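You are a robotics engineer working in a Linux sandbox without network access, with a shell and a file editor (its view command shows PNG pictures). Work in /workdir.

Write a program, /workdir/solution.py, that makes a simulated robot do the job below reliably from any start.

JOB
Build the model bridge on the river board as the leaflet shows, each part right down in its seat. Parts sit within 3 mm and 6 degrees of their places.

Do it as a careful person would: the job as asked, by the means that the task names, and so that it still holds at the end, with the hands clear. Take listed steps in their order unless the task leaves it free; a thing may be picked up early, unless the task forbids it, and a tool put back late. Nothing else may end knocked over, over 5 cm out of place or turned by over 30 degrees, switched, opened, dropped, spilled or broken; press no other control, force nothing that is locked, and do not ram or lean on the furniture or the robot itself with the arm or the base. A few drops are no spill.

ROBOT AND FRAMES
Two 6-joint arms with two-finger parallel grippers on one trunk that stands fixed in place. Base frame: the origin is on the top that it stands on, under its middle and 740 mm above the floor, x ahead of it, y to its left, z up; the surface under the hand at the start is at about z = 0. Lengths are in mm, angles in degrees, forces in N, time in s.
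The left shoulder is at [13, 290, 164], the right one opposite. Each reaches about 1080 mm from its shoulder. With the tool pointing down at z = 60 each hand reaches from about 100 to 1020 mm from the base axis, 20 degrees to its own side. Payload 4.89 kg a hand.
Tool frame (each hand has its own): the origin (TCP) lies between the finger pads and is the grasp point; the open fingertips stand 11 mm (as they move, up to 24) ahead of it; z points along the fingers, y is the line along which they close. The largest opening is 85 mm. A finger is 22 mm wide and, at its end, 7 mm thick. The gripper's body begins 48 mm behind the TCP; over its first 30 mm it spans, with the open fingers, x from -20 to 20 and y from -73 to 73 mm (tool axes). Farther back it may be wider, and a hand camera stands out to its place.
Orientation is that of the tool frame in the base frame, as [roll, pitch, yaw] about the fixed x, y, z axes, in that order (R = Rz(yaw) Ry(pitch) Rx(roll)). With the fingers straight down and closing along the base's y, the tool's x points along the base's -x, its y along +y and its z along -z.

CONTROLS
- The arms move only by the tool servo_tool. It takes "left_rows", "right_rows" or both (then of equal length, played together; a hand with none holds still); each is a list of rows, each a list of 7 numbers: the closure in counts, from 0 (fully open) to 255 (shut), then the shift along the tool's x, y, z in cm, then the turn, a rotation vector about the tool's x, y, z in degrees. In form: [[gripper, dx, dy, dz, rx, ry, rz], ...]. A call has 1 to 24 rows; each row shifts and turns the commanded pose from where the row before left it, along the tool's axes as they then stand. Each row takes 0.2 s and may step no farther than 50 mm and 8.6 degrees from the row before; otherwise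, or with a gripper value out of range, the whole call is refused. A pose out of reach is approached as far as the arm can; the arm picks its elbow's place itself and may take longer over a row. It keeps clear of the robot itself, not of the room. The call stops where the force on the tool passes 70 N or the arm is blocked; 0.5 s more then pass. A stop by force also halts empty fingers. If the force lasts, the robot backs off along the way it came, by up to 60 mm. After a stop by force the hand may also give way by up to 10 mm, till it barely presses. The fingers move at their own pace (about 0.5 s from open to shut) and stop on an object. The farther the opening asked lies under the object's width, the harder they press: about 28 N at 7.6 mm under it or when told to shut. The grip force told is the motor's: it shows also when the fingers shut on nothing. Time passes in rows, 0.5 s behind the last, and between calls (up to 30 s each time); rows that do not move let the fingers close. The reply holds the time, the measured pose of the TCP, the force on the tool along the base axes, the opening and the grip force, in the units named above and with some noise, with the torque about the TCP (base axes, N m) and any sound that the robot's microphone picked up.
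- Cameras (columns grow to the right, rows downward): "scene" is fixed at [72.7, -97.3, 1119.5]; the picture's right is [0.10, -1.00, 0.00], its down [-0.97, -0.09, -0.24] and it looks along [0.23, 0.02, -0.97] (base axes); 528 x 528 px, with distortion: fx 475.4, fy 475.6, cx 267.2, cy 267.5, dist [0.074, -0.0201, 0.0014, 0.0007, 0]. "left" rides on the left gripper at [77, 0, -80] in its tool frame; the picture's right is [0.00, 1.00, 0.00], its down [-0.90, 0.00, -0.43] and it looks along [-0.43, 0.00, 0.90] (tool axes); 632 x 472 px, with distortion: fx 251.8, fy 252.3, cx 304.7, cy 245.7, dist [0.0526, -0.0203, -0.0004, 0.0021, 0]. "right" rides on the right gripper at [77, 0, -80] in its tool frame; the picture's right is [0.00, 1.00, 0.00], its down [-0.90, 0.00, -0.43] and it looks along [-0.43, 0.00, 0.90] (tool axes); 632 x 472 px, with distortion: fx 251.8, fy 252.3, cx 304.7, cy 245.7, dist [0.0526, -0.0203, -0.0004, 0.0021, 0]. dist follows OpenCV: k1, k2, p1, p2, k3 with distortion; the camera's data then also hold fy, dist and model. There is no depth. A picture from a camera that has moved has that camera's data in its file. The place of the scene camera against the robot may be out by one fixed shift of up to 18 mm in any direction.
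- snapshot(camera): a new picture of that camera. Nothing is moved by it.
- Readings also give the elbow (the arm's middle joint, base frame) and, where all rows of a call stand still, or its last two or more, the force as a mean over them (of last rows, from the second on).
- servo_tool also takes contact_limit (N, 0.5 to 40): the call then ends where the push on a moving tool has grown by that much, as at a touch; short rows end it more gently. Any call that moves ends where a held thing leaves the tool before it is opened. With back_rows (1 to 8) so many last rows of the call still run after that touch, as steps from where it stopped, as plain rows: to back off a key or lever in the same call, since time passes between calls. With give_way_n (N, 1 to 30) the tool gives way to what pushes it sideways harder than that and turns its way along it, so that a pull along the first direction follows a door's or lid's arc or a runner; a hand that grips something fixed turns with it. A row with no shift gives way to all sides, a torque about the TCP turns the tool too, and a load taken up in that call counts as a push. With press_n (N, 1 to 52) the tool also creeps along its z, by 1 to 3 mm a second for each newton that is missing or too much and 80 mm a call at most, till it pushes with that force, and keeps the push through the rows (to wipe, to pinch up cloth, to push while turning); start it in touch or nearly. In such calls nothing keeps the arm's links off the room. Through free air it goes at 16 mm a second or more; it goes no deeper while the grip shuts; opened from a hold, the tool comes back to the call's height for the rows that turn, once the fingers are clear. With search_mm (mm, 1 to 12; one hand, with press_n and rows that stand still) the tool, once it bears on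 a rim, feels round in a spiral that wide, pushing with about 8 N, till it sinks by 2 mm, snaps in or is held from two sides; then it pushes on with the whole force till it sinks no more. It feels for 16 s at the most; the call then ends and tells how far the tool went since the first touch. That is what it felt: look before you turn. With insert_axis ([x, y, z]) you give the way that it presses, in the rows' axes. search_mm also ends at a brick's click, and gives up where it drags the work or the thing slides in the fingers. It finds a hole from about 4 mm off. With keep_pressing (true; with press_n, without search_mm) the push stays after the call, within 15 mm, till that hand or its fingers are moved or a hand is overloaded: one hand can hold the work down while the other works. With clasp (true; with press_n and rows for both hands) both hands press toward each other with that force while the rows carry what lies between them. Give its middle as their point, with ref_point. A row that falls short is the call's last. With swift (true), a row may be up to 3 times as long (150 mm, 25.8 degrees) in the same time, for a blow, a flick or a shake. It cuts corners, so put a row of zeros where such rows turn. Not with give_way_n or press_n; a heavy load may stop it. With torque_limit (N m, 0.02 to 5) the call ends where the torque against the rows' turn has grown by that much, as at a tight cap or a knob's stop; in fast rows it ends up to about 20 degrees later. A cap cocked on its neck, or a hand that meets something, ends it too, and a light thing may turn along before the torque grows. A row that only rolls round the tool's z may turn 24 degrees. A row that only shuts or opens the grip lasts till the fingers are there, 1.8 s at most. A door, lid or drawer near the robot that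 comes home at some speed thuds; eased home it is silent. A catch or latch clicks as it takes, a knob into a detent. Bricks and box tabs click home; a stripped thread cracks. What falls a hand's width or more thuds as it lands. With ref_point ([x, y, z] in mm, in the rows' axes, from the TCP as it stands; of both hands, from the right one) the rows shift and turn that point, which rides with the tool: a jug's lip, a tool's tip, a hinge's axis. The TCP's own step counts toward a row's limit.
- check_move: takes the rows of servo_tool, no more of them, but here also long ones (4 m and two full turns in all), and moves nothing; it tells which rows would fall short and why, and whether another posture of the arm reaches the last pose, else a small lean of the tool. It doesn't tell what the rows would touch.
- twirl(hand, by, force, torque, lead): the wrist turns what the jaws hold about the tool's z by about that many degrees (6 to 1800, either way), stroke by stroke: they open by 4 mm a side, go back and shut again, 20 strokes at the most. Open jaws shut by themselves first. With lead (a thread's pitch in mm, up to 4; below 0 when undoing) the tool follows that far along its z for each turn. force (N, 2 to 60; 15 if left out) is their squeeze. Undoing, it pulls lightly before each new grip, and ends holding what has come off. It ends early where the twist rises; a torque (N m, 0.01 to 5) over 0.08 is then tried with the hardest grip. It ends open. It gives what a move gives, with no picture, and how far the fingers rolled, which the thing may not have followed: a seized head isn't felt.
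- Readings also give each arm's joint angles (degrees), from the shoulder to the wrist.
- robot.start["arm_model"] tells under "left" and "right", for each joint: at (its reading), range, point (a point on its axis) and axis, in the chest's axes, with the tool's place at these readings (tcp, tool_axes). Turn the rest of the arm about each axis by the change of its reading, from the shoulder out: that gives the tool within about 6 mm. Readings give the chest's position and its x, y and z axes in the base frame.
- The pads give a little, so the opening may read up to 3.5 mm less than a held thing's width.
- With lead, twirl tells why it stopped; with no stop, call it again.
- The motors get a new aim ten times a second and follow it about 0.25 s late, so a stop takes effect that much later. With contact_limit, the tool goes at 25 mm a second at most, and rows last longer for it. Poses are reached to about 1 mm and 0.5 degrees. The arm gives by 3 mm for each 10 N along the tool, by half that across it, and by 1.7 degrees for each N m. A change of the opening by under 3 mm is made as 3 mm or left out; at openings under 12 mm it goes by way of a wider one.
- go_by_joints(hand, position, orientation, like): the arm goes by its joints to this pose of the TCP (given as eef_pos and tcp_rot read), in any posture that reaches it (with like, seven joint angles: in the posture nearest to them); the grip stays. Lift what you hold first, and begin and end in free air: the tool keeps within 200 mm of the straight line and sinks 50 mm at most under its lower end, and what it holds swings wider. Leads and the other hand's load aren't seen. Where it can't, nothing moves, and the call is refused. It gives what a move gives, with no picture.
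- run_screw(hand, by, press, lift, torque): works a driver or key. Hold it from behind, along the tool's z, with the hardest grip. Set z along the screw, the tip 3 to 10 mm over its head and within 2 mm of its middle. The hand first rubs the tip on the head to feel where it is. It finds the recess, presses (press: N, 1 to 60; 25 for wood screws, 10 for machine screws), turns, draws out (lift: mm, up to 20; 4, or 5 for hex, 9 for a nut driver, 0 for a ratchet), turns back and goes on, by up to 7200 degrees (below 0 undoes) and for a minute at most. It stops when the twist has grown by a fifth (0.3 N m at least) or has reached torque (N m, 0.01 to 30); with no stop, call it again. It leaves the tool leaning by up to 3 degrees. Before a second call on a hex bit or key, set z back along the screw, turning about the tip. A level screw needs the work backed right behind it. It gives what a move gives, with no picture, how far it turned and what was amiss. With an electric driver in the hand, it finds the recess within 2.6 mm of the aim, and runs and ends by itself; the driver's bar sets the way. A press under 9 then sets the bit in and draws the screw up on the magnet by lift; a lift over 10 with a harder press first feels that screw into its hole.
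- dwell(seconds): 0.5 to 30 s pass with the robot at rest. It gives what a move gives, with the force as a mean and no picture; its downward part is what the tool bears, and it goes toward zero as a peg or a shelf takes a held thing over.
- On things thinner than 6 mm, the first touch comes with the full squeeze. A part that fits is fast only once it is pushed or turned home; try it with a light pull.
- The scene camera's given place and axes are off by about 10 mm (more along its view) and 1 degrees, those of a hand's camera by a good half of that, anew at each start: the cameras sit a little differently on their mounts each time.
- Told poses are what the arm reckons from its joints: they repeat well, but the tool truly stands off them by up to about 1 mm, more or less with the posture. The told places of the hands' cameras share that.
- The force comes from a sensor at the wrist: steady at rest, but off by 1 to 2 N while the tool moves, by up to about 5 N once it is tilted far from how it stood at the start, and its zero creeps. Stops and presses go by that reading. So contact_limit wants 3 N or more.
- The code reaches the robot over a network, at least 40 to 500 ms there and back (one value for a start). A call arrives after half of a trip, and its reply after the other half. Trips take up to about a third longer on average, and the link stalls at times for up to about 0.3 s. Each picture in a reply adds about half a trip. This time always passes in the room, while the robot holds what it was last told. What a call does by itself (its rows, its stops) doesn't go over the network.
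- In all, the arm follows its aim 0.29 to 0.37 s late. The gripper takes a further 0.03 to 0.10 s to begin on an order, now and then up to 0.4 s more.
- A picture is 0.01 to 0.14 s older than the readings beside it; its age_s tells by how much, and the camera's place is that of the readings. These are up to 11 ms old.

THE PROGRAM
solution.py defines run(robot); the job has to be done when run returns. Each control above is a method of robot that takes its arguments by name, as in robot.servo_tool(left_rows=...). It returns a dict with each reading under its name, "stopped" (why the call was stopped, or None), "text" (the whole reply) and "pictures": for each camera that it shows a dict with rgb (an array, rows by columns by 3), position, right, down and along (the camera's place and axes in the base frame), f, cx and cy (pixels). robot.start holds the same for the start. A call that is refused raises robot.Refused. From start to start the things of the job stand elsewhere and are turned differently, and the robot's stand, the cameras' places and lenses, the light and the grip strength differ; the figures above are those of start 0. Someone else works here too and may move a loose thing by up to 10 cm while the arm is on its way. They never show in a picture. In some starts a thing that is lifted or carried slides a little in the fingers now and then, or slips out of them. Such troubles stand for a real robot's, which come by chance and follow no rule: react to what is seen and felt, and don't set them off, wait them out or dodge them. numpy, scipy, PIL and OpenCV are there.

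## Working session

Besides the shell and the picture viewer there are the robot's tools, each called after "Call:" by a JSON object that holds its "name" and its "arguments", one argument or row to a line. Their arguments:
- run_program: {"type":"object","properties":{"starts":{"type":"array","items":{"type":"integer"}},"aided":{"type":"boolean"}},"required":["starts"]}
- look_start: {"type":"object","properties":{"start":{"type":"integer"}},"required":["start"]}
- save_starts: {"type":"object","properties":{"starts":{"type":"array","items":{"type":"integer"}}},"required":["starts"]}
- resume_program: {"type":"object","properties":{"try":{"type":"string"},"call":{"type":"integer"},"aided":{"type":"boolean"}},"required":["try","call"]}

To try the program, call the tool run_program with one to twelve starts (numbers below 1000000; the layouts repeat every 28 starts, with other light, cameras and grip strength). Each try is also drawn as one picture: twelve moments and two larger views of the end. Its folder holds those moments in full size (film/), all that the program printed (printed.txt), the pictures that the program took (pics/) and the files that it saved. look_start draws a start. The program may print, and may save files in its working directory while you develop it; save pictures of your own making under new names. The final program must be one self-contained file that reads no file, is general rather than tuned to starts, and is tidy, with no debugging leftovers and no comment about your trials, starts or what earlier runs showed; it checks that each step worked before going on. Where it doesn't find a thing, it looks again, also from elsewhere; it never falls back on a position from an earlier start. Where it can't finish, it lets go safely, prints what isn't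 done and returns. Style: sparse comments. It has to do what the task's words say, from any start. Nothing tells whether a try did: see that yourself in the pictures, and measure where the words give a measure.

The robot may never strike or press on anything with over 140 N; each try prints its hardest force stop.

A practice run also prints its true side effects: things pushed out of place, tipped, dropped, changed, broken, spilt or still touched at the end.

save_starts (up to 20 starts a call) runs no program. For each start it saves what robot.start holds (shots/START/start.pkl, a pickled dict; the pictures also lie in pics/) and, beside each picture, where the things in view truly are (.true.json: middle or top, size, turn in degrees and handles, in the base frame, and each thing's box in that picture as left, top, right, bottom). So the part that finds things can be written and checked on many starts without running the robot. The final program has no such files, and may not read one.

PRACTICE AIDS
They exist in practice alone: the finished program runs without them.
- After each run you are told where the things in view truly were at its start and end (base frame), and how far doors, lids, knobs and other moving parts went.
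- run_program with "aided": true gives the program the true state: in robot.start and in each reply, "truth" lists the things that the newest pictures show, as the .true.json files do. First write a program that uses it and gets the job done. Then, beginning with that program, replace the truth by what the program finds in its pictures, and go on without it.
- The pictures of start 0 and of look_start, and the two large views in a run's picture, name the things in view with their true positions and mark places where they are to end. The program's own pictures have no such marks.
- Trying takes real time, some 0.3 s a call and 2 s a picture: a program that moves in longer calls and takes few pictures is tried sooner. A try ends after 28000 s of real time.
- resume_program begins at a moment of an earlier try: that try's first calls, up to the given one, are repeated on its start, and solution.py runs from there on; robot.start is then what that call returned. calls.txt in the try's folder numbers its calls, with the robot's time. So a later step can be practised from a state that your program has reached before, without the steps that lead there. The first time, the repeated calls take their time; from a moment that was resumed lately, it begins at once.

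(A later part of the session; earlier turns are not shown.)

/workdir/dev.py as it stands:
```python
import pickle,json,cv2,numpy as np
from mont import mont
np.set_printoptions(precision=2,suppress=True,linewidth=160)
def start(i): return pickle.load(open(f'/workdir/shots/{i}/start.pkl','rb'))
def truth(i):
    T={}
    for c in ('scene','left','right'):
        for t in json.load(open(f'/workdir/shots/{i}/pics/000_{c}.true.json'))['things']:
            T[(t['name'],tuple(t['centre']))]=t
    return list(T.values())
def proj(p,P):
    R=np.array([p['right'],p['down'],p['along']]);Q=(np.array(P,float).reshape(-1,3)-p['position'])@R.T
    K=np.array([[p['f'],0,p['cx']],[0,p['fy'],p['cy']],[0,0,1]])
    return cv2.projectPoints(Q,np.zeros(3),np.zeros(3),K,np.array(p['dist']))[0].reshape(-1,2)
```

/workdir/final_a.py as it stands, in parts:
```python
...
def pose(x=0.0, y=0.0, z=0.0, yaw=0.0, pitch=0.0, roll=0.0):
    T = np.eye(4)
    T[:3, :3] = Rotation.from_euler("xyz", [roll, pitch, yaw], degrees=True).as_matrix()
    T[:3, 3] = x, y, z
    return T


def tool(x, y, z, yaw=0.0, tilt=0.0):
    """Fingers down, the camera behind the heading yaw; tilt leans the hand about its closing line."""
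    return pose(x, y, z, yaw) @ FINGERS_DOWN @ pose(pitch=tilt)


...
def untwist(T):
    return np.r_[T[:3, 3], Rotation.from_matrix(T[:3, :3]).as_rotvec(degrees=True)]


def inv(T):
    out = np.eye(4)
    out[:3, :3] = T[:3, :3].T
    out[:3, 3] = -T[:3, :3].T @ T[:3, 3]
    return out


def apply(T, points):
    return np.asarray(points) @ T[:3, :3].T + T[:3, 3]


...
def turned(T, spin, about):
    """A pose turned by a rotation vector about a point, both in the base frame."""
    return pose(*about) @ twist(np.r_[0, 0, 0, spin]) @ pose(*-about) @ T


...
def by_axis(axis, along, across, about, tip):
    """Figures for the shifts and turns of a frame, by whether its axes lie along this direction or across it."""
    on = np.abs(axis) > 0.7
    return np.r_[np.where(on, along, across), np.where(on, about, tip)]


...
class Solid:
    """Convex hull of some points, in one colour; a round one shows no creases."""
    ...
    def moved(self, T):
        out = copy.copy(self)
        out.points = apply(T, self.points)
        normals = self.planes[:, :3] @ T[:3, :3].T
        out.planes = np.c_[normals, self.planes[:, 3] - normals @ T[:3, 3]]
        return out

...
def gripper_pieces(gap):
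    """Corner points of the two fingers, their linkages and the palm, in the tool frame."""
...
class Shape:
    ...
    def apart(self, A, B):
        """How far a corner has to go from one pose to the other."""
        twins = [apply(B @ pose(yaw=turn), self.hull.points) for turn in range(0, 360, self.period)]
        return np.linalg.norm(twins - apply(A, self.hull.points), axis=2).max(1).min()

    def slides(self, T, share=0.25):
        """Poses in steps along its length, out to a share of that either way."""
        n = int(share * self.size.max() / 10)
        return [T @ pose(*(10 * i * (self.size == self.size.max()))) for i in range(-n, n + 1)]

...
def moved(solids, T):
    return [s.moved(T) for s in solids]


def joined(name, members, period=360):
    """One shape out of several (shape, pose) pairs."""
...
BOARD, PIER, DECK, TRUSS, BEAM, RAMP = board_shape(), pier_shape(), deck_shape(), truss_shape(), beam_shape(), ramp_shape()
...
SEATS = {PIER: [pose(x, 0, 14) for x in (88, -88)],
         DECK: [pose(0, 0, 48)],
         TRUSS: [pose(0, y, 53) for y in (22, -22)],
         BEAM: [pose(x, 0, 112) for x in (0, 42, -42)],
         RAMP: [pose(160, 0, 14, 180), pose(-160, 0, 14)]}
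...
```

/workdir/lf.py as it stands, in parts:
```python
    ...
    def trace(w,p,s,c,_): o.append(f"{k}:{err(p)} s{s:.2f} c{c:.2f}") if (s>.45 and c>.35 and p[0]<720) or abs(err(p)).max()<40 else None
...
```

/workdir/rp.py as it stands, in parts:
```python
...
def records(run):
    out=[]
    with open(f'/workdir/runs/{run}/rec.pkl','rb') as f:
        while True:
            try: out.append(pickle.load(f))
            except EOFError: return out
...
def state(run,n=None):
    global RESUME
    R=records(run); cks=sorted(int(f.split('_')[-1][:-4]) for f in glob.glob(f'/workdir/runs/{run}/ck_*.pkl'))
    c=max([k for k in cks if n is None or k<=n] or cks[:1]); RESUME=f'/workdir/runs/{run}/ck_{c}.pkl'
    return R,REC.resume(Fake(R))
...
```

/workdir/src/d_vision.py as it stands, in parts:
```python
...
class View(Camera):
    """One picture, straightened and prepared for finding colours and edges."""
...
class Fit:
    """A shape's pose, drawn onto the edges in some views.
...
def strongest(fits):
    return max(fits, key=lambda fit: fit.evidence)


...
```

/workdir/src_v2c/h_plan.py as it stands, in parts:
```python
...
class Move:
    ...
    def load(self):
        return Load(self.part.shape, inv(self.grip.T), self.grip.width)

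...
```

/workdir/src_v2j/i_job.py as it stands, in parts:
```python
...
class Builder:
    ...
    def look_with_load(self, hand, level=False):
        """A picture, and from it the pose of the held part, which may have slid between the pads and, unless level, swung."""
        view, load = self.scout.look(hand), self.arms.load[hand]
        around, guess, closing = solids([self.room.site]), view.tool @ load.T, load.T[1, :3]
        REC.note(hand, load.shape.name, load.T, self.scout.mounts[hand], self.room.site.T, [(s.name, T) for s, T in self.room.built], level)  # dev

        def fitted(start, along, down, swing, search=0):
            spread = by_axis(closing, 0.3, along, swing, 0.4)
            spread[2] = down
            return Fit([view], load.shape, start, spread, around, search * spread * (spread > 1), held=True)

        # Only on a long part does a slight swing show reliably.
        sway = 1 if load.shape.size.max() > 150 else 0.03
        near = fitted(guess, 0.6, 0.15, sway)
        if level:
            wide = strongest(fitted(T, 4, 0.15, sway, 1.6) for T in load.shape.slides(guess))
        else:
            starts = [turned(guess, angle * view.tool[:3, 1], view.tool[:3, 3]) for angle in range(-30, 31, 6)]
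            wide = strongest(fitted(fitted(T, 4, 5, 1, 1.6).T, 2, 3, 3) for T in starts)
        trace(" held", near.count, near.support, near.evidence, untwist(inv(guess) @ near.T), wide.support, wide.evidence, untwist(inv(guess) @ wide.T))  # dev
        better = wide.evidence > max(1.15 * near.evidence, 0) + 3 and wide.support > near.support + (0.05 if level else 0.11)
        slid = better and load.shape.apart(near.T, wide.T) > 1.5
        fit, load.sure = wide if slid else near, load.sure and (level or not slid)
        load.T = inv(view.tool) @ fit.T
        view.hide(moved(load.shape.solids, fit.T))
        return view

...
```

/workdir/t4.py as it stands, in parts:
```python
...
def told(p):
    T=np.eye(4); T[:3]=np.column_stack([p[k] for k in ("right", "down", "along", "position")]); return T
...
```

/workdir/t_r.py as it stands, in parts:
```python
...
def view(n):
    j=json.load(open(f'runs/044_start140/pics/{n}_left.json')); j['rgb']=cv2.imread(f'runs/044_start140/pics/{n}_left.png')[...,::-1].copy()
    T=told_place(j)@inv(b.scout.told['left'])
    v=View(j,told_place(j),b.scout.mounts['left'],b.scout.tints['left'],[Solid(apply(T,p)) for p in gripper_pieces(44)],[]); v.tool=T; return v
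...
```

```bash
cd /workdir && cat held_set.py; cat load.py; cat devtail.py | head -80; ls runs | awk -F_ '{print $1}' | uniq -c | tail -15; df -h . | tail -1
```

```text
exec(open('rp.py').read())
import os
out=[]
for d in sorted(glob.glob('runs/01[4-6]_*')):
    run=d[5:]
    if not os.path.exists(d+'/notes.pkl') or run.startswith('015'): continue
    try: R,b=state(run)
    except Exception as e: print(run,e); continue
    last=-99
    with open(f'{d}/notes.pkl','rb') as f:
        while True:
            try: n=pickle.load(f)
            except EOFError: break
            first=n[0]-last>12; last=n[0]
            if first:
                rd=next(r[2] for r in R[n[0]::-1] if r[0]=='servo_tool'); rd={k:v for k,v in rd.items() if k!='pictures'}
                out.append((run,n,R[n[0]][2]['pictures'][n[1]],rd,b.scout.told[n[1]],b.scout.tints[n[1]]))
pickle.dump(out,open('held_set.pkl','wb')); print(len(out))
import glob
for f in sorted(glob.glob('/workdir/src/*.py')): exec(compile(open(f).read(),f,'exec'))
exec(open('/workdir/devtail.py').read())
from dev import *
NAMES={'river board':BOARD,'bridge pier':PIER,'road deck':DECK,'bridge truss':TRUSS,'cross beam':BEAM,'road ramp':RAMP,'truss holder':HOLDER,'leaflet':LEAFLET}
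def tpose(t): return pose(*t['centre'][:2],t['foot_top_z'][0],t['yaw']+(90 if t['name']=='leaflet' else 0))
import pickle, os, time
def trace(*a):
    def f(x):
        if isinstance(x,(float,np.floating)): return f'{x:.2f}'
        if isinstance(x,np.ndarray): return '['+' '.join(f'{v:.1f}' for v in x.ravel())+']'
        return str(x)
    with open('trace.txt','a') as fh: fh.write(f'#{REC.n} '+' '.join(map(f,a))+'\n')
class Rec:
    n=0; pics=0
    def wrap(self,robot):
        if type(robot).__name__=='Replay': return robot
        rec=self
        class R:
            Refused=robot.Refused; start=robot.start
            def __getattr__(s,name):
                def call(**kw):
                    rec.n+=1
                    try: r=getattr(robot,name)(**kw)
                    except robot.Refused as e:
                        rec.save((name,kw,('refused',str(e)))); raise
                    rec.save((name,kw,r))
                    if name=='servo_tool' and r['stopped'] and 'contact_limit' not in kw: trace('STOP',r['stopped'][:150])
                    return r
                return call
        self.save(('start',{},robot.start)); return R()
    def save(self,item):
        with open('rec.pkl','ab') as fh: pickle.dump(item,fh)
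    def view(self,v): v.n=self.n
    def note(self,*a):
        with open('notes.pkl','ab') as fh: pickle.dump((self.n,*a),fh)
REC=Rec()
RESUME=None; TRIAL=None
def _known(robot):
    k={n:v for n,v in globals().items() if isinstance(v,(Shape,type)) and getattr(v,'__module__','')==Shape.__module__ or isinstance(v,Shape)}
    for i,(sh,seats) in enumerate(SEATS.items()):
        for j,T in enumerate(seats): k[f'seat{i}_{j}']=T
        for j,g in enumerate(grips(sh)): k[f'grip{i}_{j}']=g
    k['robot']=robot
    return k
def checkpoint(self,b):
    ids={id(v):n for n,v in _known(b.arms.robot).items()}
    class P(pickle.Pickler):
        def persistent_id(s,o): return None if isinstance(o,str) else ids.get(id(o)) or ('view' if isinstance(o,View) else None)
    with open(f'ck_{self.n}.pkl','wb') as f: P(f).dump(b)
    trace('CHECKPOINT')
def resume(self,robot):
    k=_known(robot)
    class U(pickle.Unpickler):
        def persistent_load(s,n): return k.get(n)
    b=U(open(RESUME,'rb')).load(); b.scout.recent=[]; b.arms.link_room=14.0; b.__dict__.setdefault("shaken",False); b.arms.refused=[]; b.planner.failures=[f for f in b.planner.failures if len(f)==2]
    for t in b.room.things: t.views=[]
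    if not hasattr(b.room.clutter,'tinted'): b.room.clutter.tinted=np.zeros(b.room.clutter.voxels.shape[:2],bool)
    return b
Rec.checkpoint=checkpoint; Rec.resume=resume
      6 031
      7 032
      4 033
      5 034
      2 035
      3 036
      3 037
      1 038
      1 039
     12 040
      2 041
     12 042
     12 043
     12 044
      4 045
/dev/vda        252G   21G   61G  26% /
```

```bash
cd /workdir && sed -n 1,154p src/c_kit.py
```

```text
# ---------------------------------------------------------------- the kit

def block(xs, ys, zs, colour):
    return Solid(box_points(xs, ys, zs), colour)


def plate(outline, half, colour):
    """An outline in the x-z plane, with a thickness along y."""
    return Solid([(x, y, z) for x, z in outline for y in (-half, half)], colour)


def patch(xs, ys, z, colour, layer=1):
    """Colour printed on a level face."""
    return block(xs, ys, (z - 0.3, z + 0.02 * layer), colour)


def disc(radius, z, sides=12):
    angles = np.arange(sides) * 2 * np.pi / sides
    return np.c_[radius * np.cos(angles), radius * np.sin(angles), np.full(sides, z)]


class Shape:
    """A kind of thing: its solids as seen, its bodies as bumped into, and samples along its edges."""

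    def __init__(self, name, solids, bodies=None, period=180, samples=None):
        self.name, self.solids, self.period, self.members = name, solids, period, [(self, np.eye(4))]
        self.hull = Solid(np.vstack([s.points for s in solids]))
        self.bodies = bodies or [self.hull]
        self.size = np.ptp(self.hull.points, axis=0)
        self.middle = (self.hull.points.max(0) + self.hull.points.min(0)) / 2
        self.points, self.tangents, self.weights = samples or edge_samples(solids, np.clip(self.size.max() / 45, 1.5, 6.0))

    def cloud(self):
        return np.vstack([surface_points(s.points, 6.0) for s in self.bodies])

    def lowest(self, T):
        return apply(T, self.hull.points)[:, 2].min()

    def apart(self, A, B):
        """How far a corner has to go from one pose to the other."""
        twins = [apply(B @ pose(yaw=turn), self.hull.points) for turn in range(0, 360, self.period)]
        return np.linalg.norm(twins - apply(A, self.hull.points), axis=2).max(1).min()

    def slides(self, T, share=0.25):
        """Poses in steps along its length, out to a share of that either way."""
        n = int(share * self.size.max() / 10)
        return [T @ pose(*(10 * i * (self.size == self.size.max()))) for i in range(-n, n + 1)]

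    def laid(self, T, level):
        """The nearest pose in which it lies square on this level."""
        axis = T[:3, np.abs(T[2, :3]).argmax()]
        T = turned(T, swing(axis * np.sign(axis[2]), UP), apply(T, self.middle))
        return raised(T, level - self.lowest(T))


def moved(solids, T):
    return [s.moved(T) for s in solids]


def joined(name, members, period=360):
    """One shape out of several (shape, pose) pairs."""
    samples = zip(*((apply(T, s.points), s.tangents @ T[:3, :3].T, s.weights) for s, T in members))
    shape = Shape(name, [b for s, T in members for b in moved(s.solids, T)], [b for s, T in members for b in moved(s.bodies, T)],
                  period, [np.concatenate(column) for column in samples])
    shape.members = members
    return shape


def edge_samples(solids, step):
    """Points, directions and weights along the edges; of two that run close together the upper, later one counts."""
    samples, taken = [], np.zeros((0, 2, 3))
    for solid in (s for s in reversed(solids) if s.colour != "any"):
        for a, b in sorted(solid.edges(), key=lambda ends: -ends[0][2] - ends[1][2]):
            length = np.linalg.norm(b - a)
            if length > 2.2:
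                n, inset = max(3, int(length / step)), min(1.5 / length, 0.3)
                points = a + (b - a) * np.linspace(inset, 1 - inset, n)[:, None]
                beside = taken[np.abs(unit(taken[:, 1] - taken[:, 0]) @ (b - a)) > 0.99 * length]
                gaps = segment_gap(points[:, None], points[:, None], beside[:, 0], beside[:, 1])
                samples += [(p, (b - a) / length, (6 / n) ** 0.5) for p in points[(gaps > 1.15).all(1)]]
                taken = np.r_[taken, [(a, b)]]
    return map(np.array, zip(*samples))


def board_shape():
    outline = [(sx * x, sy * y) for x, y in ((225, 47), (222.7, 52.7), (217, 55)) for sx in (1, -1) for sy in (1, -1)]
    solids = [Solid([(x, y, z) for x, y in outline for z in zs], colour)
              for zs, colour in (((0, 19.9), "wood"), ((19.7, 20), "green"))]
    solids.append(patch((-55, 55), (-55.01, 55.01), 20, "blue"))
    for s in (1, -1):
        solids += [patch((s * 54, s * 71), (-55.02, 55.02), 20, "any", 2),
                   patch((s * 75.7, s * 100.3), (-28.3, 28.3), 20, "wood"),
                   patch((s * 104.6, s * 215.2), (-22.3, 22.3), 20, "wood")]
    return Shape("board", solids)


def pier_shape():
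    body = Solid(np.r_[box_points((-11.95, 11.95), (-27.9, 27.9), (1, 33.9)), box_points((-11, 11), (-27, 27), (0,))], "stone")
    peg = Solid(np.r_[disc(4, 33.8), disc(4, 42.5), disc(2.2, 46)], "wood", True)
    return Shape("pier", [body, peg], [body, peg])


def deck_shape():
    solids = [block((-103, 103), (-29, 29), (0, 13.9), "wood"), patch((-103.01, 103.01), (-29.01, 29.01), 14, "road", 0)]
    solids += [patch((-84.3, 84.3), (y - 3.3, y + 3.3), 14, "wood") for y in (-22, 22)]
    solids += [patch((x - 7, x + 7), (-1.2, 1.2), 14, "white") for x in range(-56, 57, 28)]
    return Shape("deck", solids)


def truss_shape():
    pieces = [[(-82.8, 0), (82.8, 0), (84, 1.2), (84, 14), (82.1, 18), (-82.1, 18), (-84, 14), (-84, 1.2)],
              [(-64.2, 55), (64.2, 55), (58.9, 66), (-58.9, 66)]]
    for s in (1, -1):
        pieces += [[(s * x, z) for x, z in outline] for outline in (
            [(84, 14), (58.9, 66), (49.5, 66), (74.5, 14)],
            [(5.3, 65), (5.3, 70.5), (6.8, 72), (35.2, 72), (36.7, 70.5), (36.7, 65)],
            [(47.3, 65), (47.3, 70.5), (48.8, 72), (56, 72), (59.38, 65)])]
    solids = [plate(outline, 3, "red") for outline in pieces]
    return Shape("truss", solids + [plate([(-73, 18), (73, 18), (55, 55), (-55, 55)], 2.9, "any")])


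def beam_shape():
    pieces = [[(-31, 7), (31, 7), (31, 20), (-31, 20)],
              [(-17.2, 0), (17.2, 0), (18.7, 1.5), (18.7, 8), (-18.7, 8), (-18.7, 1.5)]]
    pieces += [[(s * x, z) for x, z in ((26.8, 0), (31, 0), (31, 8), (25.3, 8), (25.3, 1.5))] for s in (1, -1)]
    return Shape("beam", [plate(outline, 5, "yellow").moved(pose(yaw=90)) for outline in pieces])


def ramp_shape():
    slope = pose(z=28, pitch=-np.degrees(np.arctan2(40, 110)))
    solids = [plate([(-55, 0), (55, 0), (55, 48), (-55, 8)], 22, "wood"), patch((-57.5, 57.5), (-21, 21), 0, "road").moved(slope)]
    solids += [patch((x - 7, x + 7), (-1.2, 1.2), 0, "white", 2).moved(slope) for x in (-42, -14, 14, 42)]
    return Shape("ramp", solids, period=360)


BOARD, PIER, DECK, TRUSS, BEAM, RAMP = board_shape(), pier_shape(), deck_shape(), truss_shape(), beam_shape(), ramp_shape()
HOLDER = Shape("holder", [block((-55, 55), (-38, 38), (0, 26), "wood")])
RACK = joined("rack", [(HOLDER, pose()), (TRUSS, pose(0, 22, 12)), (TRUSS, pose(0, -22, 12))], 180)
TABLE = block((-2000, 2000), (-2000, 2000), (-100, 0), "any")
FEET = [Solid(np.r_[disc(100, -100, 24), disc(100, 230, 24)] + base * [1, 1, 0]) for base in SHOULDER.values()]
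LEAFLET = Shape("leaflet", [plate([(-96, 0), (-94, 0), (58, 264), (56, 265)], 210, "paper"), block((-94, 96), (-210, 210), (0, 1), "paper")],
                [plate([(-98, 0), (97, 0), (70, 267), (54, 267)], 212, "any")], 360)

# The leaflet's steps in their order: the seats in the board's frame, how deep they are, and which part forms them.
SEATS = {PIER: [pose(x, 0, 14) for x in (88, -88)],
         DECK: [pose(0, 0, 48)],
         TRUSS: [pose(0, y, 53) for y in (22, -22)],
         BEAM: [pose(x, 0, 112) for x in (0, 42, -42)],
         RAMP: [pose(160, 0, 14, 180), pose(-160, 0, 14)]}
DEPTHS = {PIER: 6, DECK: 12, TRUSS: 9, BEAM: 13, RAMP: 6}
BEARERS = {DECK: PIER, TRUSS: DECK, BEAM: TRUSS}
# Parts without a lead-in go in corner first: pitched and rolled by so much, and so far inside the seat's walls.
LEANS = {TRUSS: (0, 10, 1.5), RAMP: (4, 6, 2.2)}
```

```bash
cd /workdir && export OMP_NUM_THREADS=1 OPENBLAS_NUM_THREADS=1 && cat > t_lv.py <<'E'
exec(open('rp.py').read())
import os,sys
for d in sorted(glob.glob('runs/04[0-5]_*')):
    run=d[5:]
    if not os.path.exists(d+'/notes.pkl'): continue
    N=[]
    with open(f'{d}/notes.pkl','rb') as f:
        while True:
            try: N.append(pickle.load(f))
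            except EOFError: break
    N=[n for n in N if len(n)>7 and n[7]]
    if not N: continue
    R=records(run)
    for n in N:
        try: _,b=state(run,n[0])
        except Exception as e: print(run,e); continue
        h=n[1]; shape={s.name:s for s in SEATS}[n[2]]
        rd=next(r[2] for r in R[n[0]::-1] if r[0]=='servo_tool'); pic=R[n[0]][2]['pictures'][h]
        T=pose(*rd[h+'_eef_pos'],*rd[h+'_tcp_rot'][::-1])
        v=View(pic,T@b.scout.told[h],n[4],list(b.scout.tints[h]),[Solid(apply(T,p)) for p in gripper_pieces(rd[h+'_finger_gap'])],[]); v.tool=T; v.hand=h
        guess=T@n[3]; closing=n[3][1,:3]
        built=[({s.name:s for s in SEATS}[a],B) for a,B in n[6]]
        around=moved(joined('x',[(BOARD,pose())]+built).solids,n[5])
        def fitted(start, along, down, swing, search=0):
            spread = by_axis(closing, 0.3, along, swing, 0.4); spread[2] = down
            return Fit([v], shape, start, spread, around, search * spread * (spread > 1), held=True)
        sway = 1 if shape.size.max() > 150 else 0.03
        near=fitted(guess,0.6,0.15,sway)
        w=strongest(fitted(S,4,0.15,sway,1.6) for S in shape.slides(guess))
        w3=strongest(fitted(S,4,0.15,sway,1.6) for S in shape.slides(guess,0.3))
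        starts=[turned(guess,a*T[:3,1],T[:3,3]) for a in range(-30,31,6)]
        fr=strongest(fitted(fitted(S,4,5,1,1.6).T,2,3,3) for S in starts)
        s=lambda f:f'{f.support:.2f}/{f.evidence:.0f} {untwist(inv(guess)@f.T).round(0).astype(int)}'
        print(run,n[0],n[2],'near',s(near),'| lv',s(w),'| lv3',s(w3),'| free',s(fr),flush=True)
E
timeout 560 python t_lv.py
```

```text
040_start106 73 pier near 0.62/35 [ 0 -1  0  0  0  0] | lv 0.62/35 [ 0 -1  0  0  0  0] | lv3 0.62/35 [ 0 -1  0  0  0  0] | free 0.64/36 [ 0 -2  1  0  0  0]
040_start108 284 ramp near 0.64/48 [-1  0  0  0  0  0] | lv 0.64/49 [-1  0  0  0  0  0] | lv3 0.64/49 [-1  0  0  0  0  0] | free 0.65/49 [ 0  0 -1  1 -1  0]
040_start111 206 truss near 0.73/47 [0 0 0 0 0 0] | lv 0.73/47 [0 0 0 0 0 0] | lv3 0.73/47 [0 0 0 0 0 0] | free 0.74/48 [0 0 0 0 0 0]
041_start101 55 pier near 0.65/37 [0 0 0 0 0 0] | lv 0.65/37 [0 0 0 0 0 0] | lv3 0.65/37 [0 0 0 0 0 0] | free 0.68/41 [ 0 -1  1  0  0  0]
041_start101 79 pier near 0.71/44 [0 0 0 0 0 0] | lv 0.71/44 [0 0 0 0 0 0] | lv3 0.71/44 [0 0 0 0 0 0] | free 0.74/47 [0 0 1 0 0 0]
041_start101 296 ramp near 0.65/46 [ 0 -1  0 -1  0 -1] | lv 0.66/47 [ 0 -1  0 -1  0 -1] | lv3 0.66/47 [ 0 -1  0 -1  0 -1] | free 0.69/51 [ 0 -1  0 -2  0 -1]
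041_start101 308 ramp near 0.66/47 [ 0  0  0 -1  0  0] | lv 0.66/47 [ 0  0  0 -1  0  0] | lv3 0.66/47 [ 0  0  0 -1  0  0] | free 0.69/51 [ 0 -1 -1 -2  0  0]
041_start101 320 ramp near 0.69/51 [ 0  0 -1 -1  0  0] | lv 0.69/51 [ 0  0 -1 -1  0  0] | lv3 0.69/51 [ 0  0 -1 -1  0  0] | free 0.72/55 [ 0 -1 -1 -1  0 -1]
041_start101 332 ramp near 0.66/47 [ 0  0 -1 -1  0  0] | lv 0.66/47 [ 0  0 -1 -1  0  0] | lv3 0.66/47 [ 0  0 -1 -1  0  0] | free 0.73/57 [ 0 -1 -1 -1  1  0]
041_start101 344 ramp near 0.65/46 [ 0  0 -1 -1  0  0] | lv 0.65/46 [ 0  0 -1 -1  0  0] | lv3 0.65/46 [ 0  0 -1 -1  0  0] | free 0.71/54 [ 0 -1 -1 -1  1  0]
041_start109 264 ramp near 0.65/50 [0 0 0 0 0 0] | lv 0.65/50 [0 0 0 0 0 0] | lv3 0.65/50 [0 0 0 0 0 0] | free 0.66/50 [0 0 0 0 0 0]
042_start113 273 ramp near 0.60/43 [-1  0  0  0  0  0] | lv 0.60/42 [-1  0  0  0  0  0] | lv3 0.60/42 [-1  0  0  0  0  0] | free 0.62/45 [ 0  0 -1  0 -1  0]
042_start114 126 truss near 0.75/52 [0 0 0 0 0 0] | lv 0.75/52 [0 0 0 0 0 0] | lv3 0.75/52 [0 0 0 0 0 0] | free 0.76/53 [ 0  0 -1  0  0  0]
042_start116 76 pier near 0.35/5 [0 2 0 0 0 1] | lv 0.47/17 [ 0 10  0  0 -1  2] | lv3 0.47/17 [ 0 10  0  0 -1  2] | free 0.72/43 [ 1  8  6 11 -1  2]
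042_start118 285 ramp near 0.43/19 [0 0 0 0 0 0] | lv 0.43/18 [0 0 0 0 0 0] | lv3 0.43/18 [0 0 0 0 0 0] | free 0.63/47 [ 0  0 -4  0 -1  0]
042_start118 297 ramp near 0.61/44 [0 0 0 0 0 0] | lv 0.61/44 [0 0 0 0 0 0] | lv3 0.61/44 [0 0 0 0 0 0] | free 0.64/48 [ 0  0  0  0 -1  0]
042_start119 51 pier near 0.70/40 [0 1 0 0 0 0] | lv 0.69/40 [0 1 0 0 0 0] | lv3 0.69/40 [0 1 0 0 0 0] | free 0.71/42 [0 0 1 0 0 0]
042_start119 107 deck near 0.41/24 [0 0 0 0 0 0] | lv 0.87/112 [-14   0   0   0   0   0] | lv3 0.87/112 [-14   0   0   0   0   0] | free 0.41/23 [0 0 0 0 0 0]
042_start120 85 pier near 0.59/31 [0 1 1 0 0 0] | lv 0.59/31 [0 1 1 0 0 0] | lv3 0.59/31 [0 1 1 0 0 0] | free 0.68/41 [ 0 -1  2  0  0  0]
042_start120 309 ramp near 0.64/48 [-1  0  0  0  0  0] | lv 0.64/48 [-1  0  0  0  0  0] | lv3 0.64/48 [-1  0  0  0  0  0] | free 0.70/57 [ 0  0 -1  0 -1  0]
042_start121 110 pier near 0.52/23 [0 0 0 0 0 0] | lv 0.52/23 [0 0 0 0 0 0] | lv3 0.52/23 [0 0 0 0 0 0] | free 0.54/25 [ 0  0  1 -1  0  0]
042_start121 303 ramp near 0.66/52 [-1  0  0  0  0  0] | lv 0.67/53 [-1  0  0  0  0  0] | lv3 0.67/53 [-1  0  0  0  0  0] | free 0.69/55 [ 0  0 -2  0 -1  0]
042_start122 142 deck near 0.77/89 [ 0  0 -1 -1  0  0] | lv 0.77/89 [ 0  0 -1 -1  0  0] | lv3 0.77/89 [ 0  0 -1 -1  0  0] | free 0.78/92 [ 0  0 -1 -1  0  0]
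042_start123 77 pier near 0.70/41 [0 1 0 0 0 0] | lv 0.70/40 [0 1 0 0 0 0] | lv3 0.70/40 [0 1 0 0 0 0] | free 0.74/44 [0 0 2 0 0 0]
042_start123 252 ramp near 0.67/54 [-1  0 -1  0  0  0] | lv 0.67/53 [-1  0  0  0  0  0] | lv3 0.67/53 [-1  0  0  0  0  0] | free 0.70/58 [ 0  0 -2  0 -1  0]
042_start123 264 ramp near 0.66/52 [0 0 0 0 0 0] | lv 0.68/54 [-1  0  0  0  0  0] | lv3 0.68/54 [-1  0  0  0  0  0] | free 0.69/56 [-1  0  0  0  1  0]
042_start123 276 ramp near 0.65/50 [-1  0  0  0  0  0] | lv 0.69/55 [-1  0  0  0  0  0] | lv3 0.69/55 [-1  0  0  0  0  0] | free 0.71/59 [ 1  0 -2  0 -2  0]
042_start123 288 ramp near 0.70/57 [0 0 0 0 0 0] | lv 0.70/57 [0 0 0 0 0 0] | lv3 0.70/57 [0 0 0 0 0 0] | free 0.71/59 [-1  0  0  0  1  0]
042_start123 300 ramp near 0.68/55 [0 0 0 0 0 0] | lv 0.68/55 [0 0 0 0 0 0] | lv3 0.68/55 [0 0 0 0 0 0] | free 0.69/57 [ 2  0 -2  0 -1  0]
042_start123 313 ramp near 0.66/51 [0 0 0 0 0 0] | lv 0.66/51 [0 0 0 0 0 0] | lv3 0.66/51 [0 0 0 0 0 0] | free 0.69/56 [ 2  0 -2  0 -1  0]
042_start123 357 ramp near 0.64/46 [-1  0  0  0  0  0] | lv 0.65/47 [-1  0  0  0  0  0] | lv3 0.65/47 [-1  0  0  0  0  0] | free 0.69/54 [ 0  0 -1  0 -2  0]
043_start126 100 pier near 0.62/33 [0 1 0 0 0 0] | lv 0.63/33 [0 1 0 0 0 0] | lv3 0.63/33 [0 1 0 0 0 0] | free 0.64/33 [ 0 -1  1 -1  0  0]
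043_start128 73 pier near 0.63/35 [0 0 0 0 0 0] | lv 0.63/35 [0 0 0 0 0 0] | lv3 0.63/35 [0 0 0 0 0 0] | free 0.64/37 [ 0 -1  1 -1  0  0]
043_start129 56 pier near 0.65/36 [0 1 0 0 0 0] | lv 0.65/36 [0 1 0 0 0 0] | lv3 0.65/36 [0 1 0 0 0 0] | free 0.69/39 [0 0 1 0 0 0]
043_start130 218 beam near 0.74/35 [ 0 -1  0  0  0  0] | lv 0.74/34 [ 0 -1  0  0  0  0] | lv3 0.74/34 [ 0 -1  0  0  0  0] | free 0.79/38 [ 0  0 -2  0  0  0]
043_start132 128 truss near 0.79/76 [0 0 0 0 0 0] | lv 0.80/77 [0 0 0 0 0 0] | lv3 0.80/77 [0 0 0 0 0 0] | free 0.81/80 [ 0  0  1  0 -1  0]
045_start140 101 deck near 0.82/103 [0 0 0 0 0 0] | lv 0.82/103 [0 0 0 0 0 0] | lv3 0.82/103 [0 0 0 0 0 0] | free 0.84/107 [0 0 1 0 0 0]
045_start140 155 truss near 0.81/76 [ 0  0  0  0 -1  0] | lv 0.81/76 [ 0  0  0  0 -1  0] | lv3 0.81/76 [ 0  0  0  0 -1  0] | free 0.81/77 [0 0 0 0 0 0]
045_start140 277 ramp near 0.70/55 [0 0 0 0 0 0] | lv 0.70/55 [0 0 0 0 0 0] | lv3 0.70/55 [0 0 0 0 0 0] | free 0.71/55 [ 0  0 -1  0  0  0]
045_start145 93 pier near 0.44/5 [ 0  1  0  0  0 -1] | lv 0.76/17 [ 0  4  0  0  1 -1] | lv3 0.76/17 [ 0  4  0  0  1 -1] | free 0.81/18 [ 1  5 -2  3  0 -1]
045_start146 85 pier near 0.63/32 [0 1 0 0 0 0] | lv 0.64/33 [0 1 0 0 0 0] | lv3 0.64/33 [0 1 0 0 0 0] | free 0.69/38 [ 0  0  1 -1  0  0]
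```

```bash
cd /workdir && export OMP_NUM_THREADS=1 OPENBLAS_NUM_THREADS=1 && cat > t_lw.py <<'E'
exec(open('rp.py').read())
import os,sys
cnt=0
for d in sorted(glob.glob(sys.argv[1])):
    run=d[5:]
    if not os.path.exists(d+'/notes.pkl'): continue
    N=[]
    with open(f'{d}/notes.pkl','rb') as f:
        while True:
            try: N.append(pickle.load(f))
            except EOFError: break
    N=[n for n in N if len(n)>7 and not n[7]]
    if not N: continue
    R,b=state(run)
    for n in N:
        h=n[1]; shape={s.name:s for s in SEATS}[n[2]]
        rd=next(r[2] for r in R[n[0]::-1] if r[0]=='servo_tool'); pic=R[n[0]][2]['pictures'][h]
        T=pose(*rd[h+'_eef_pos'],*rd[h+'_tcp_rot'][::-1])
        v=View(pic,T@b.scout.told[h],n[4],list(b.scout.tints[h]),[Solid(apply(T,p)) for p in gripper_pieces(rd[h+'_finger_gap'])],[]); v.tool=T; v.hand=h
        guess=T@n[3]; closing=n[3][1,:3]
        built=[({s.name:s for s in SEATS}[a],B) for a,B in n[6]]
        around=moved(joined('x',[(BOARD,pose())]+built).solids,n[5])
        def fitted(start, along, down, swing, search=0):
            spread = by_axis(closing, 0.3, along, swing, 0.4); spread[2] = down
            return Fit([v], shape, start, spread, around, search * spread * (spread > 1), held=True)
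        sway = 1 if shape.size.max() > 150 else 0.03
        near=fitted(guess,0.6,0.15,sway); cnt+=1
        w=strongest(fitted(S,4,0.15,sway,1.6) for S in shape.slides(guess))
        if w.support>near.support+0.06 and shape.apart(near.T,w.T)>1.5:
            starts=[turned(guess,a*T[:3,1],T[:3,3]) for a in range(-30,31,6)]
            fr=strongest(fitted(fitted(S,4,5,1,1.6).T,2,3,3) for S in starts)
            s=lambda f:f'{f.support:.2f}/{f.evidence:.0f} {untwist(inv(guess)@f.T).round(0).astype(int)}'
            print(run,n[0],n[2],'near',s(near),'| lv',s(w),'| free',s(fr),flush=True)
print(cnt)
E
(timeout 560 python t_lw.py 'runs/042_*' > a.txt 2>&1 &) ; timeout 560 python t_lw.py 'runs/04[35]_*' > b.txt 2>&1; sleep 5; cat a.txt b.txt
```

```text
042_start116 69 pier near 0.20/-10 [ 0  1  0  0  0 -1] | lv 0.31/1 [ 0 -7  0  0  1 -3] | free 0.39/9 [ -1 -10  -6 -18   1  -1]
042_start119 44 pier near 0.20/-9 [ 0 -1  0  0 -1 -1] | lv 0.36/6 [ 0 -5  0  0  0  0] | free 0.55/25 [ 0 -1 -4 -1  0  0]
042_start119 94 deck near 0.41/22 [0 0 0 0 0 0] | lv 0.87/112 [-14   0   0   0   0   0] | free 0.41/23 [1 0 0 0 0 0]
042_start119 97 deck near 0.42/25 [0 0 0 0 0 0] | lv 0.87/112 [-14   0   0   0   0   0] | free 0.42/25 [0 0 0 0 0 0]
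042_start122 96 deck near 0.57/57 [0 0 0 0 0 0] | lv 0.75/95 [28  0  0  0  0  0] | free 0.57/56 [0 0 0 0 0 0]
042_start122 99 deck near 0.56/53 [0 0 0 0 0 0] | lv 0.75/94 [28  0  0  0  0  0] | free 0.56/53 [0 0 0 0 0 0]
236
043_start126 93 pier near 0.34/4 [0 1 0 0 0 0] | lv 0.50/20 [-1 -9  0  0  0 -2] | free 0.76/46 [ 0  0 -6 -1  0  0]
043_start129 49 pier near 0.33/3 [ 0 -2  0  0  0  0] | lv 0.40/10 [ 0 -3  0  0  0  0] | free 0.49/19 [ 0 -1 -3 -1  0  0]
045_start140 94 deck near 0.24/-11 [ 0 -1 -1 -3 -1  0] | lv 0.39/17 [-6  0  0  0  2  0] | free 0.86/110 [ 0  0 -6  0  0  0]
045_start140 270 ramp near 0.30/-0 [0 1 0 0 0 0] | lv 0.43/17 [24  0  0  0  0  0] | free 0.68/56 [-1  0 -8  0  0  0]
314
```

```bash
cd /workdir && cp -r src src_v2k && cat > e.py <<'E'
from ed import edit
s=open('src/i_job.py').read()
a=s.index("        # Only on a long part does a slight swing show reliably.")
b=s.index("        load.T = inv(view.tool) @ fit.T")
new='''        def beats(a, b, margin):
            return a.evidence > max(1.15 * b.evidence, 0) + 3 and a.support > b.support + margin and load.shape.apart(a.T, b.T) > 1.5

        # Only on a long part does a slight swing show reliably.
        sway = 1 if load.shape.size.max() > 150 else 0.03
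        near = fitted(guess, 0.6, 0.15, sway)
        slid = strongest(fitted(T, 4, 0.15, sway, 1.6) for T in load.shape.slides(guess))
        starts = [turned(guess, angle * view.tool[:3, 1], view.tool[:3, 3]) for angle in range(-30, 31, 6)]
        swung = strongest(fitted(fitted(T, 4, 5, 1, 1.6).T, 2, 3, 3) for T in starts)
        level = level and not beats(swung, slid, 0.11)
        wide = slid if level else strongest([slid, swung])
        trace(" held", level, near.count, near.support, near.evidence, untwist(inv(guess) @ near.T), "slid" if wide is slid else "swung", wide.support, wide.evidence, untwist(inv(guess) @ wide.T))  # dev
        fit = wide if beats(wide, near, 0.05 if level else 0.11) else near
        load.sure = load.sure and (level or fit is near)
'''
s=s[:a]+new+s[b:]
s=s.replace('''"""A picture, and from it the pose of the held part, which may have slid between the pads and, unless level, swung."""''','''"""A picture, and from it the pose of the held part, which may have slid or swung; level says that it was just squared up."""''')
open('src/i_job.py','w').write(s)
E
python e.py && grep -n "def strongest" -A4 src/*.py && python mk.py && sed -n 118,150p src/i_job.py
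```

```text
src/d_vision.py:248:def strongest(fits):
src/d_vision.py-249-    return max(fits, key=lambda fit: fit.evidence)
src/d_vision.py-250-
src/d_vision.py-251-
src/d_vision.py-252-class Template:
2405 lines
        self.lay_down(hand, 8 if over_table else 2)

    def look_with_load(self, hand, level=False):
        """A picture, and from it the pose of the held part, which may have slid or swung; level says that it was just squared up."""
        view, load = self.scout.look(hand), self.arms.load[hand]
        around, guess, closing = solids([self.room.site]), view.tool @ load.T, load.T[1, :3]
        REC.note(hand, load.shape.name, load.T, self.scout.mounts[hand], self.room.site.T, [(s.name, T) for s, T in self.room.built], level)  # dev

        def fitted(start, along, down, swing, search=0):
            spread = by_axis(closing, 0.3, along, swing, 0.4)
            spread[2] = down
            return Fit([view], load.shape, start, spread, around, search * spread * (spread > 1), held=True)

        def beats(a, b, margin):
            return a.evidence > max(1.15 * b.evidence, 0) + 3 and a.support > b.support + margin and load.shape.apart(a.T, b.T) > 1.5

        # Only on a long part does a slight swing show reliably.
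        sway = 1 if load.shape.size.max() > 150 else 0.03
        near = fitted(guess, 0.6, 0.15, sway)
        slid = strongest(fitted(T, 4, 0.15, sway, 1.6) for T in load.shape.slides(guess))
        starts = [turned(guess, angle * view.tool[:3, 1], view.tool[:3, 3]) for angle in range(-30, 31, 6)]
        swung = strongest(fitted(fitted(T, 4, 5, 1, 1.6).T, 2, 3, 3) for T in starts)
        level = level and not beats(swung, slid, 0.11)
        wide = slid if level else strongest([slid, swung])
        trace(" held", level, near.count, near.support, near.evidence, untwist(inv(guess) @ near.T), "slid" if wide is slid else "swung", wide.support, wide.evidence, untwist(inv(guess) @ wide.T))  # dev
        fit = wide if beats(wide, near, 0.05 if level else 0.11) else near
        load.sure = load.sure and (level or fit is near)
        load.T = inv(view.tool) @ fit.T
        view.hide(moved(load.shape.solids, fit.T))
        return view

    def measure_site(self, views):
        """Measures the board's place anew; tells whether it is still about there, as far as it shows."""
```

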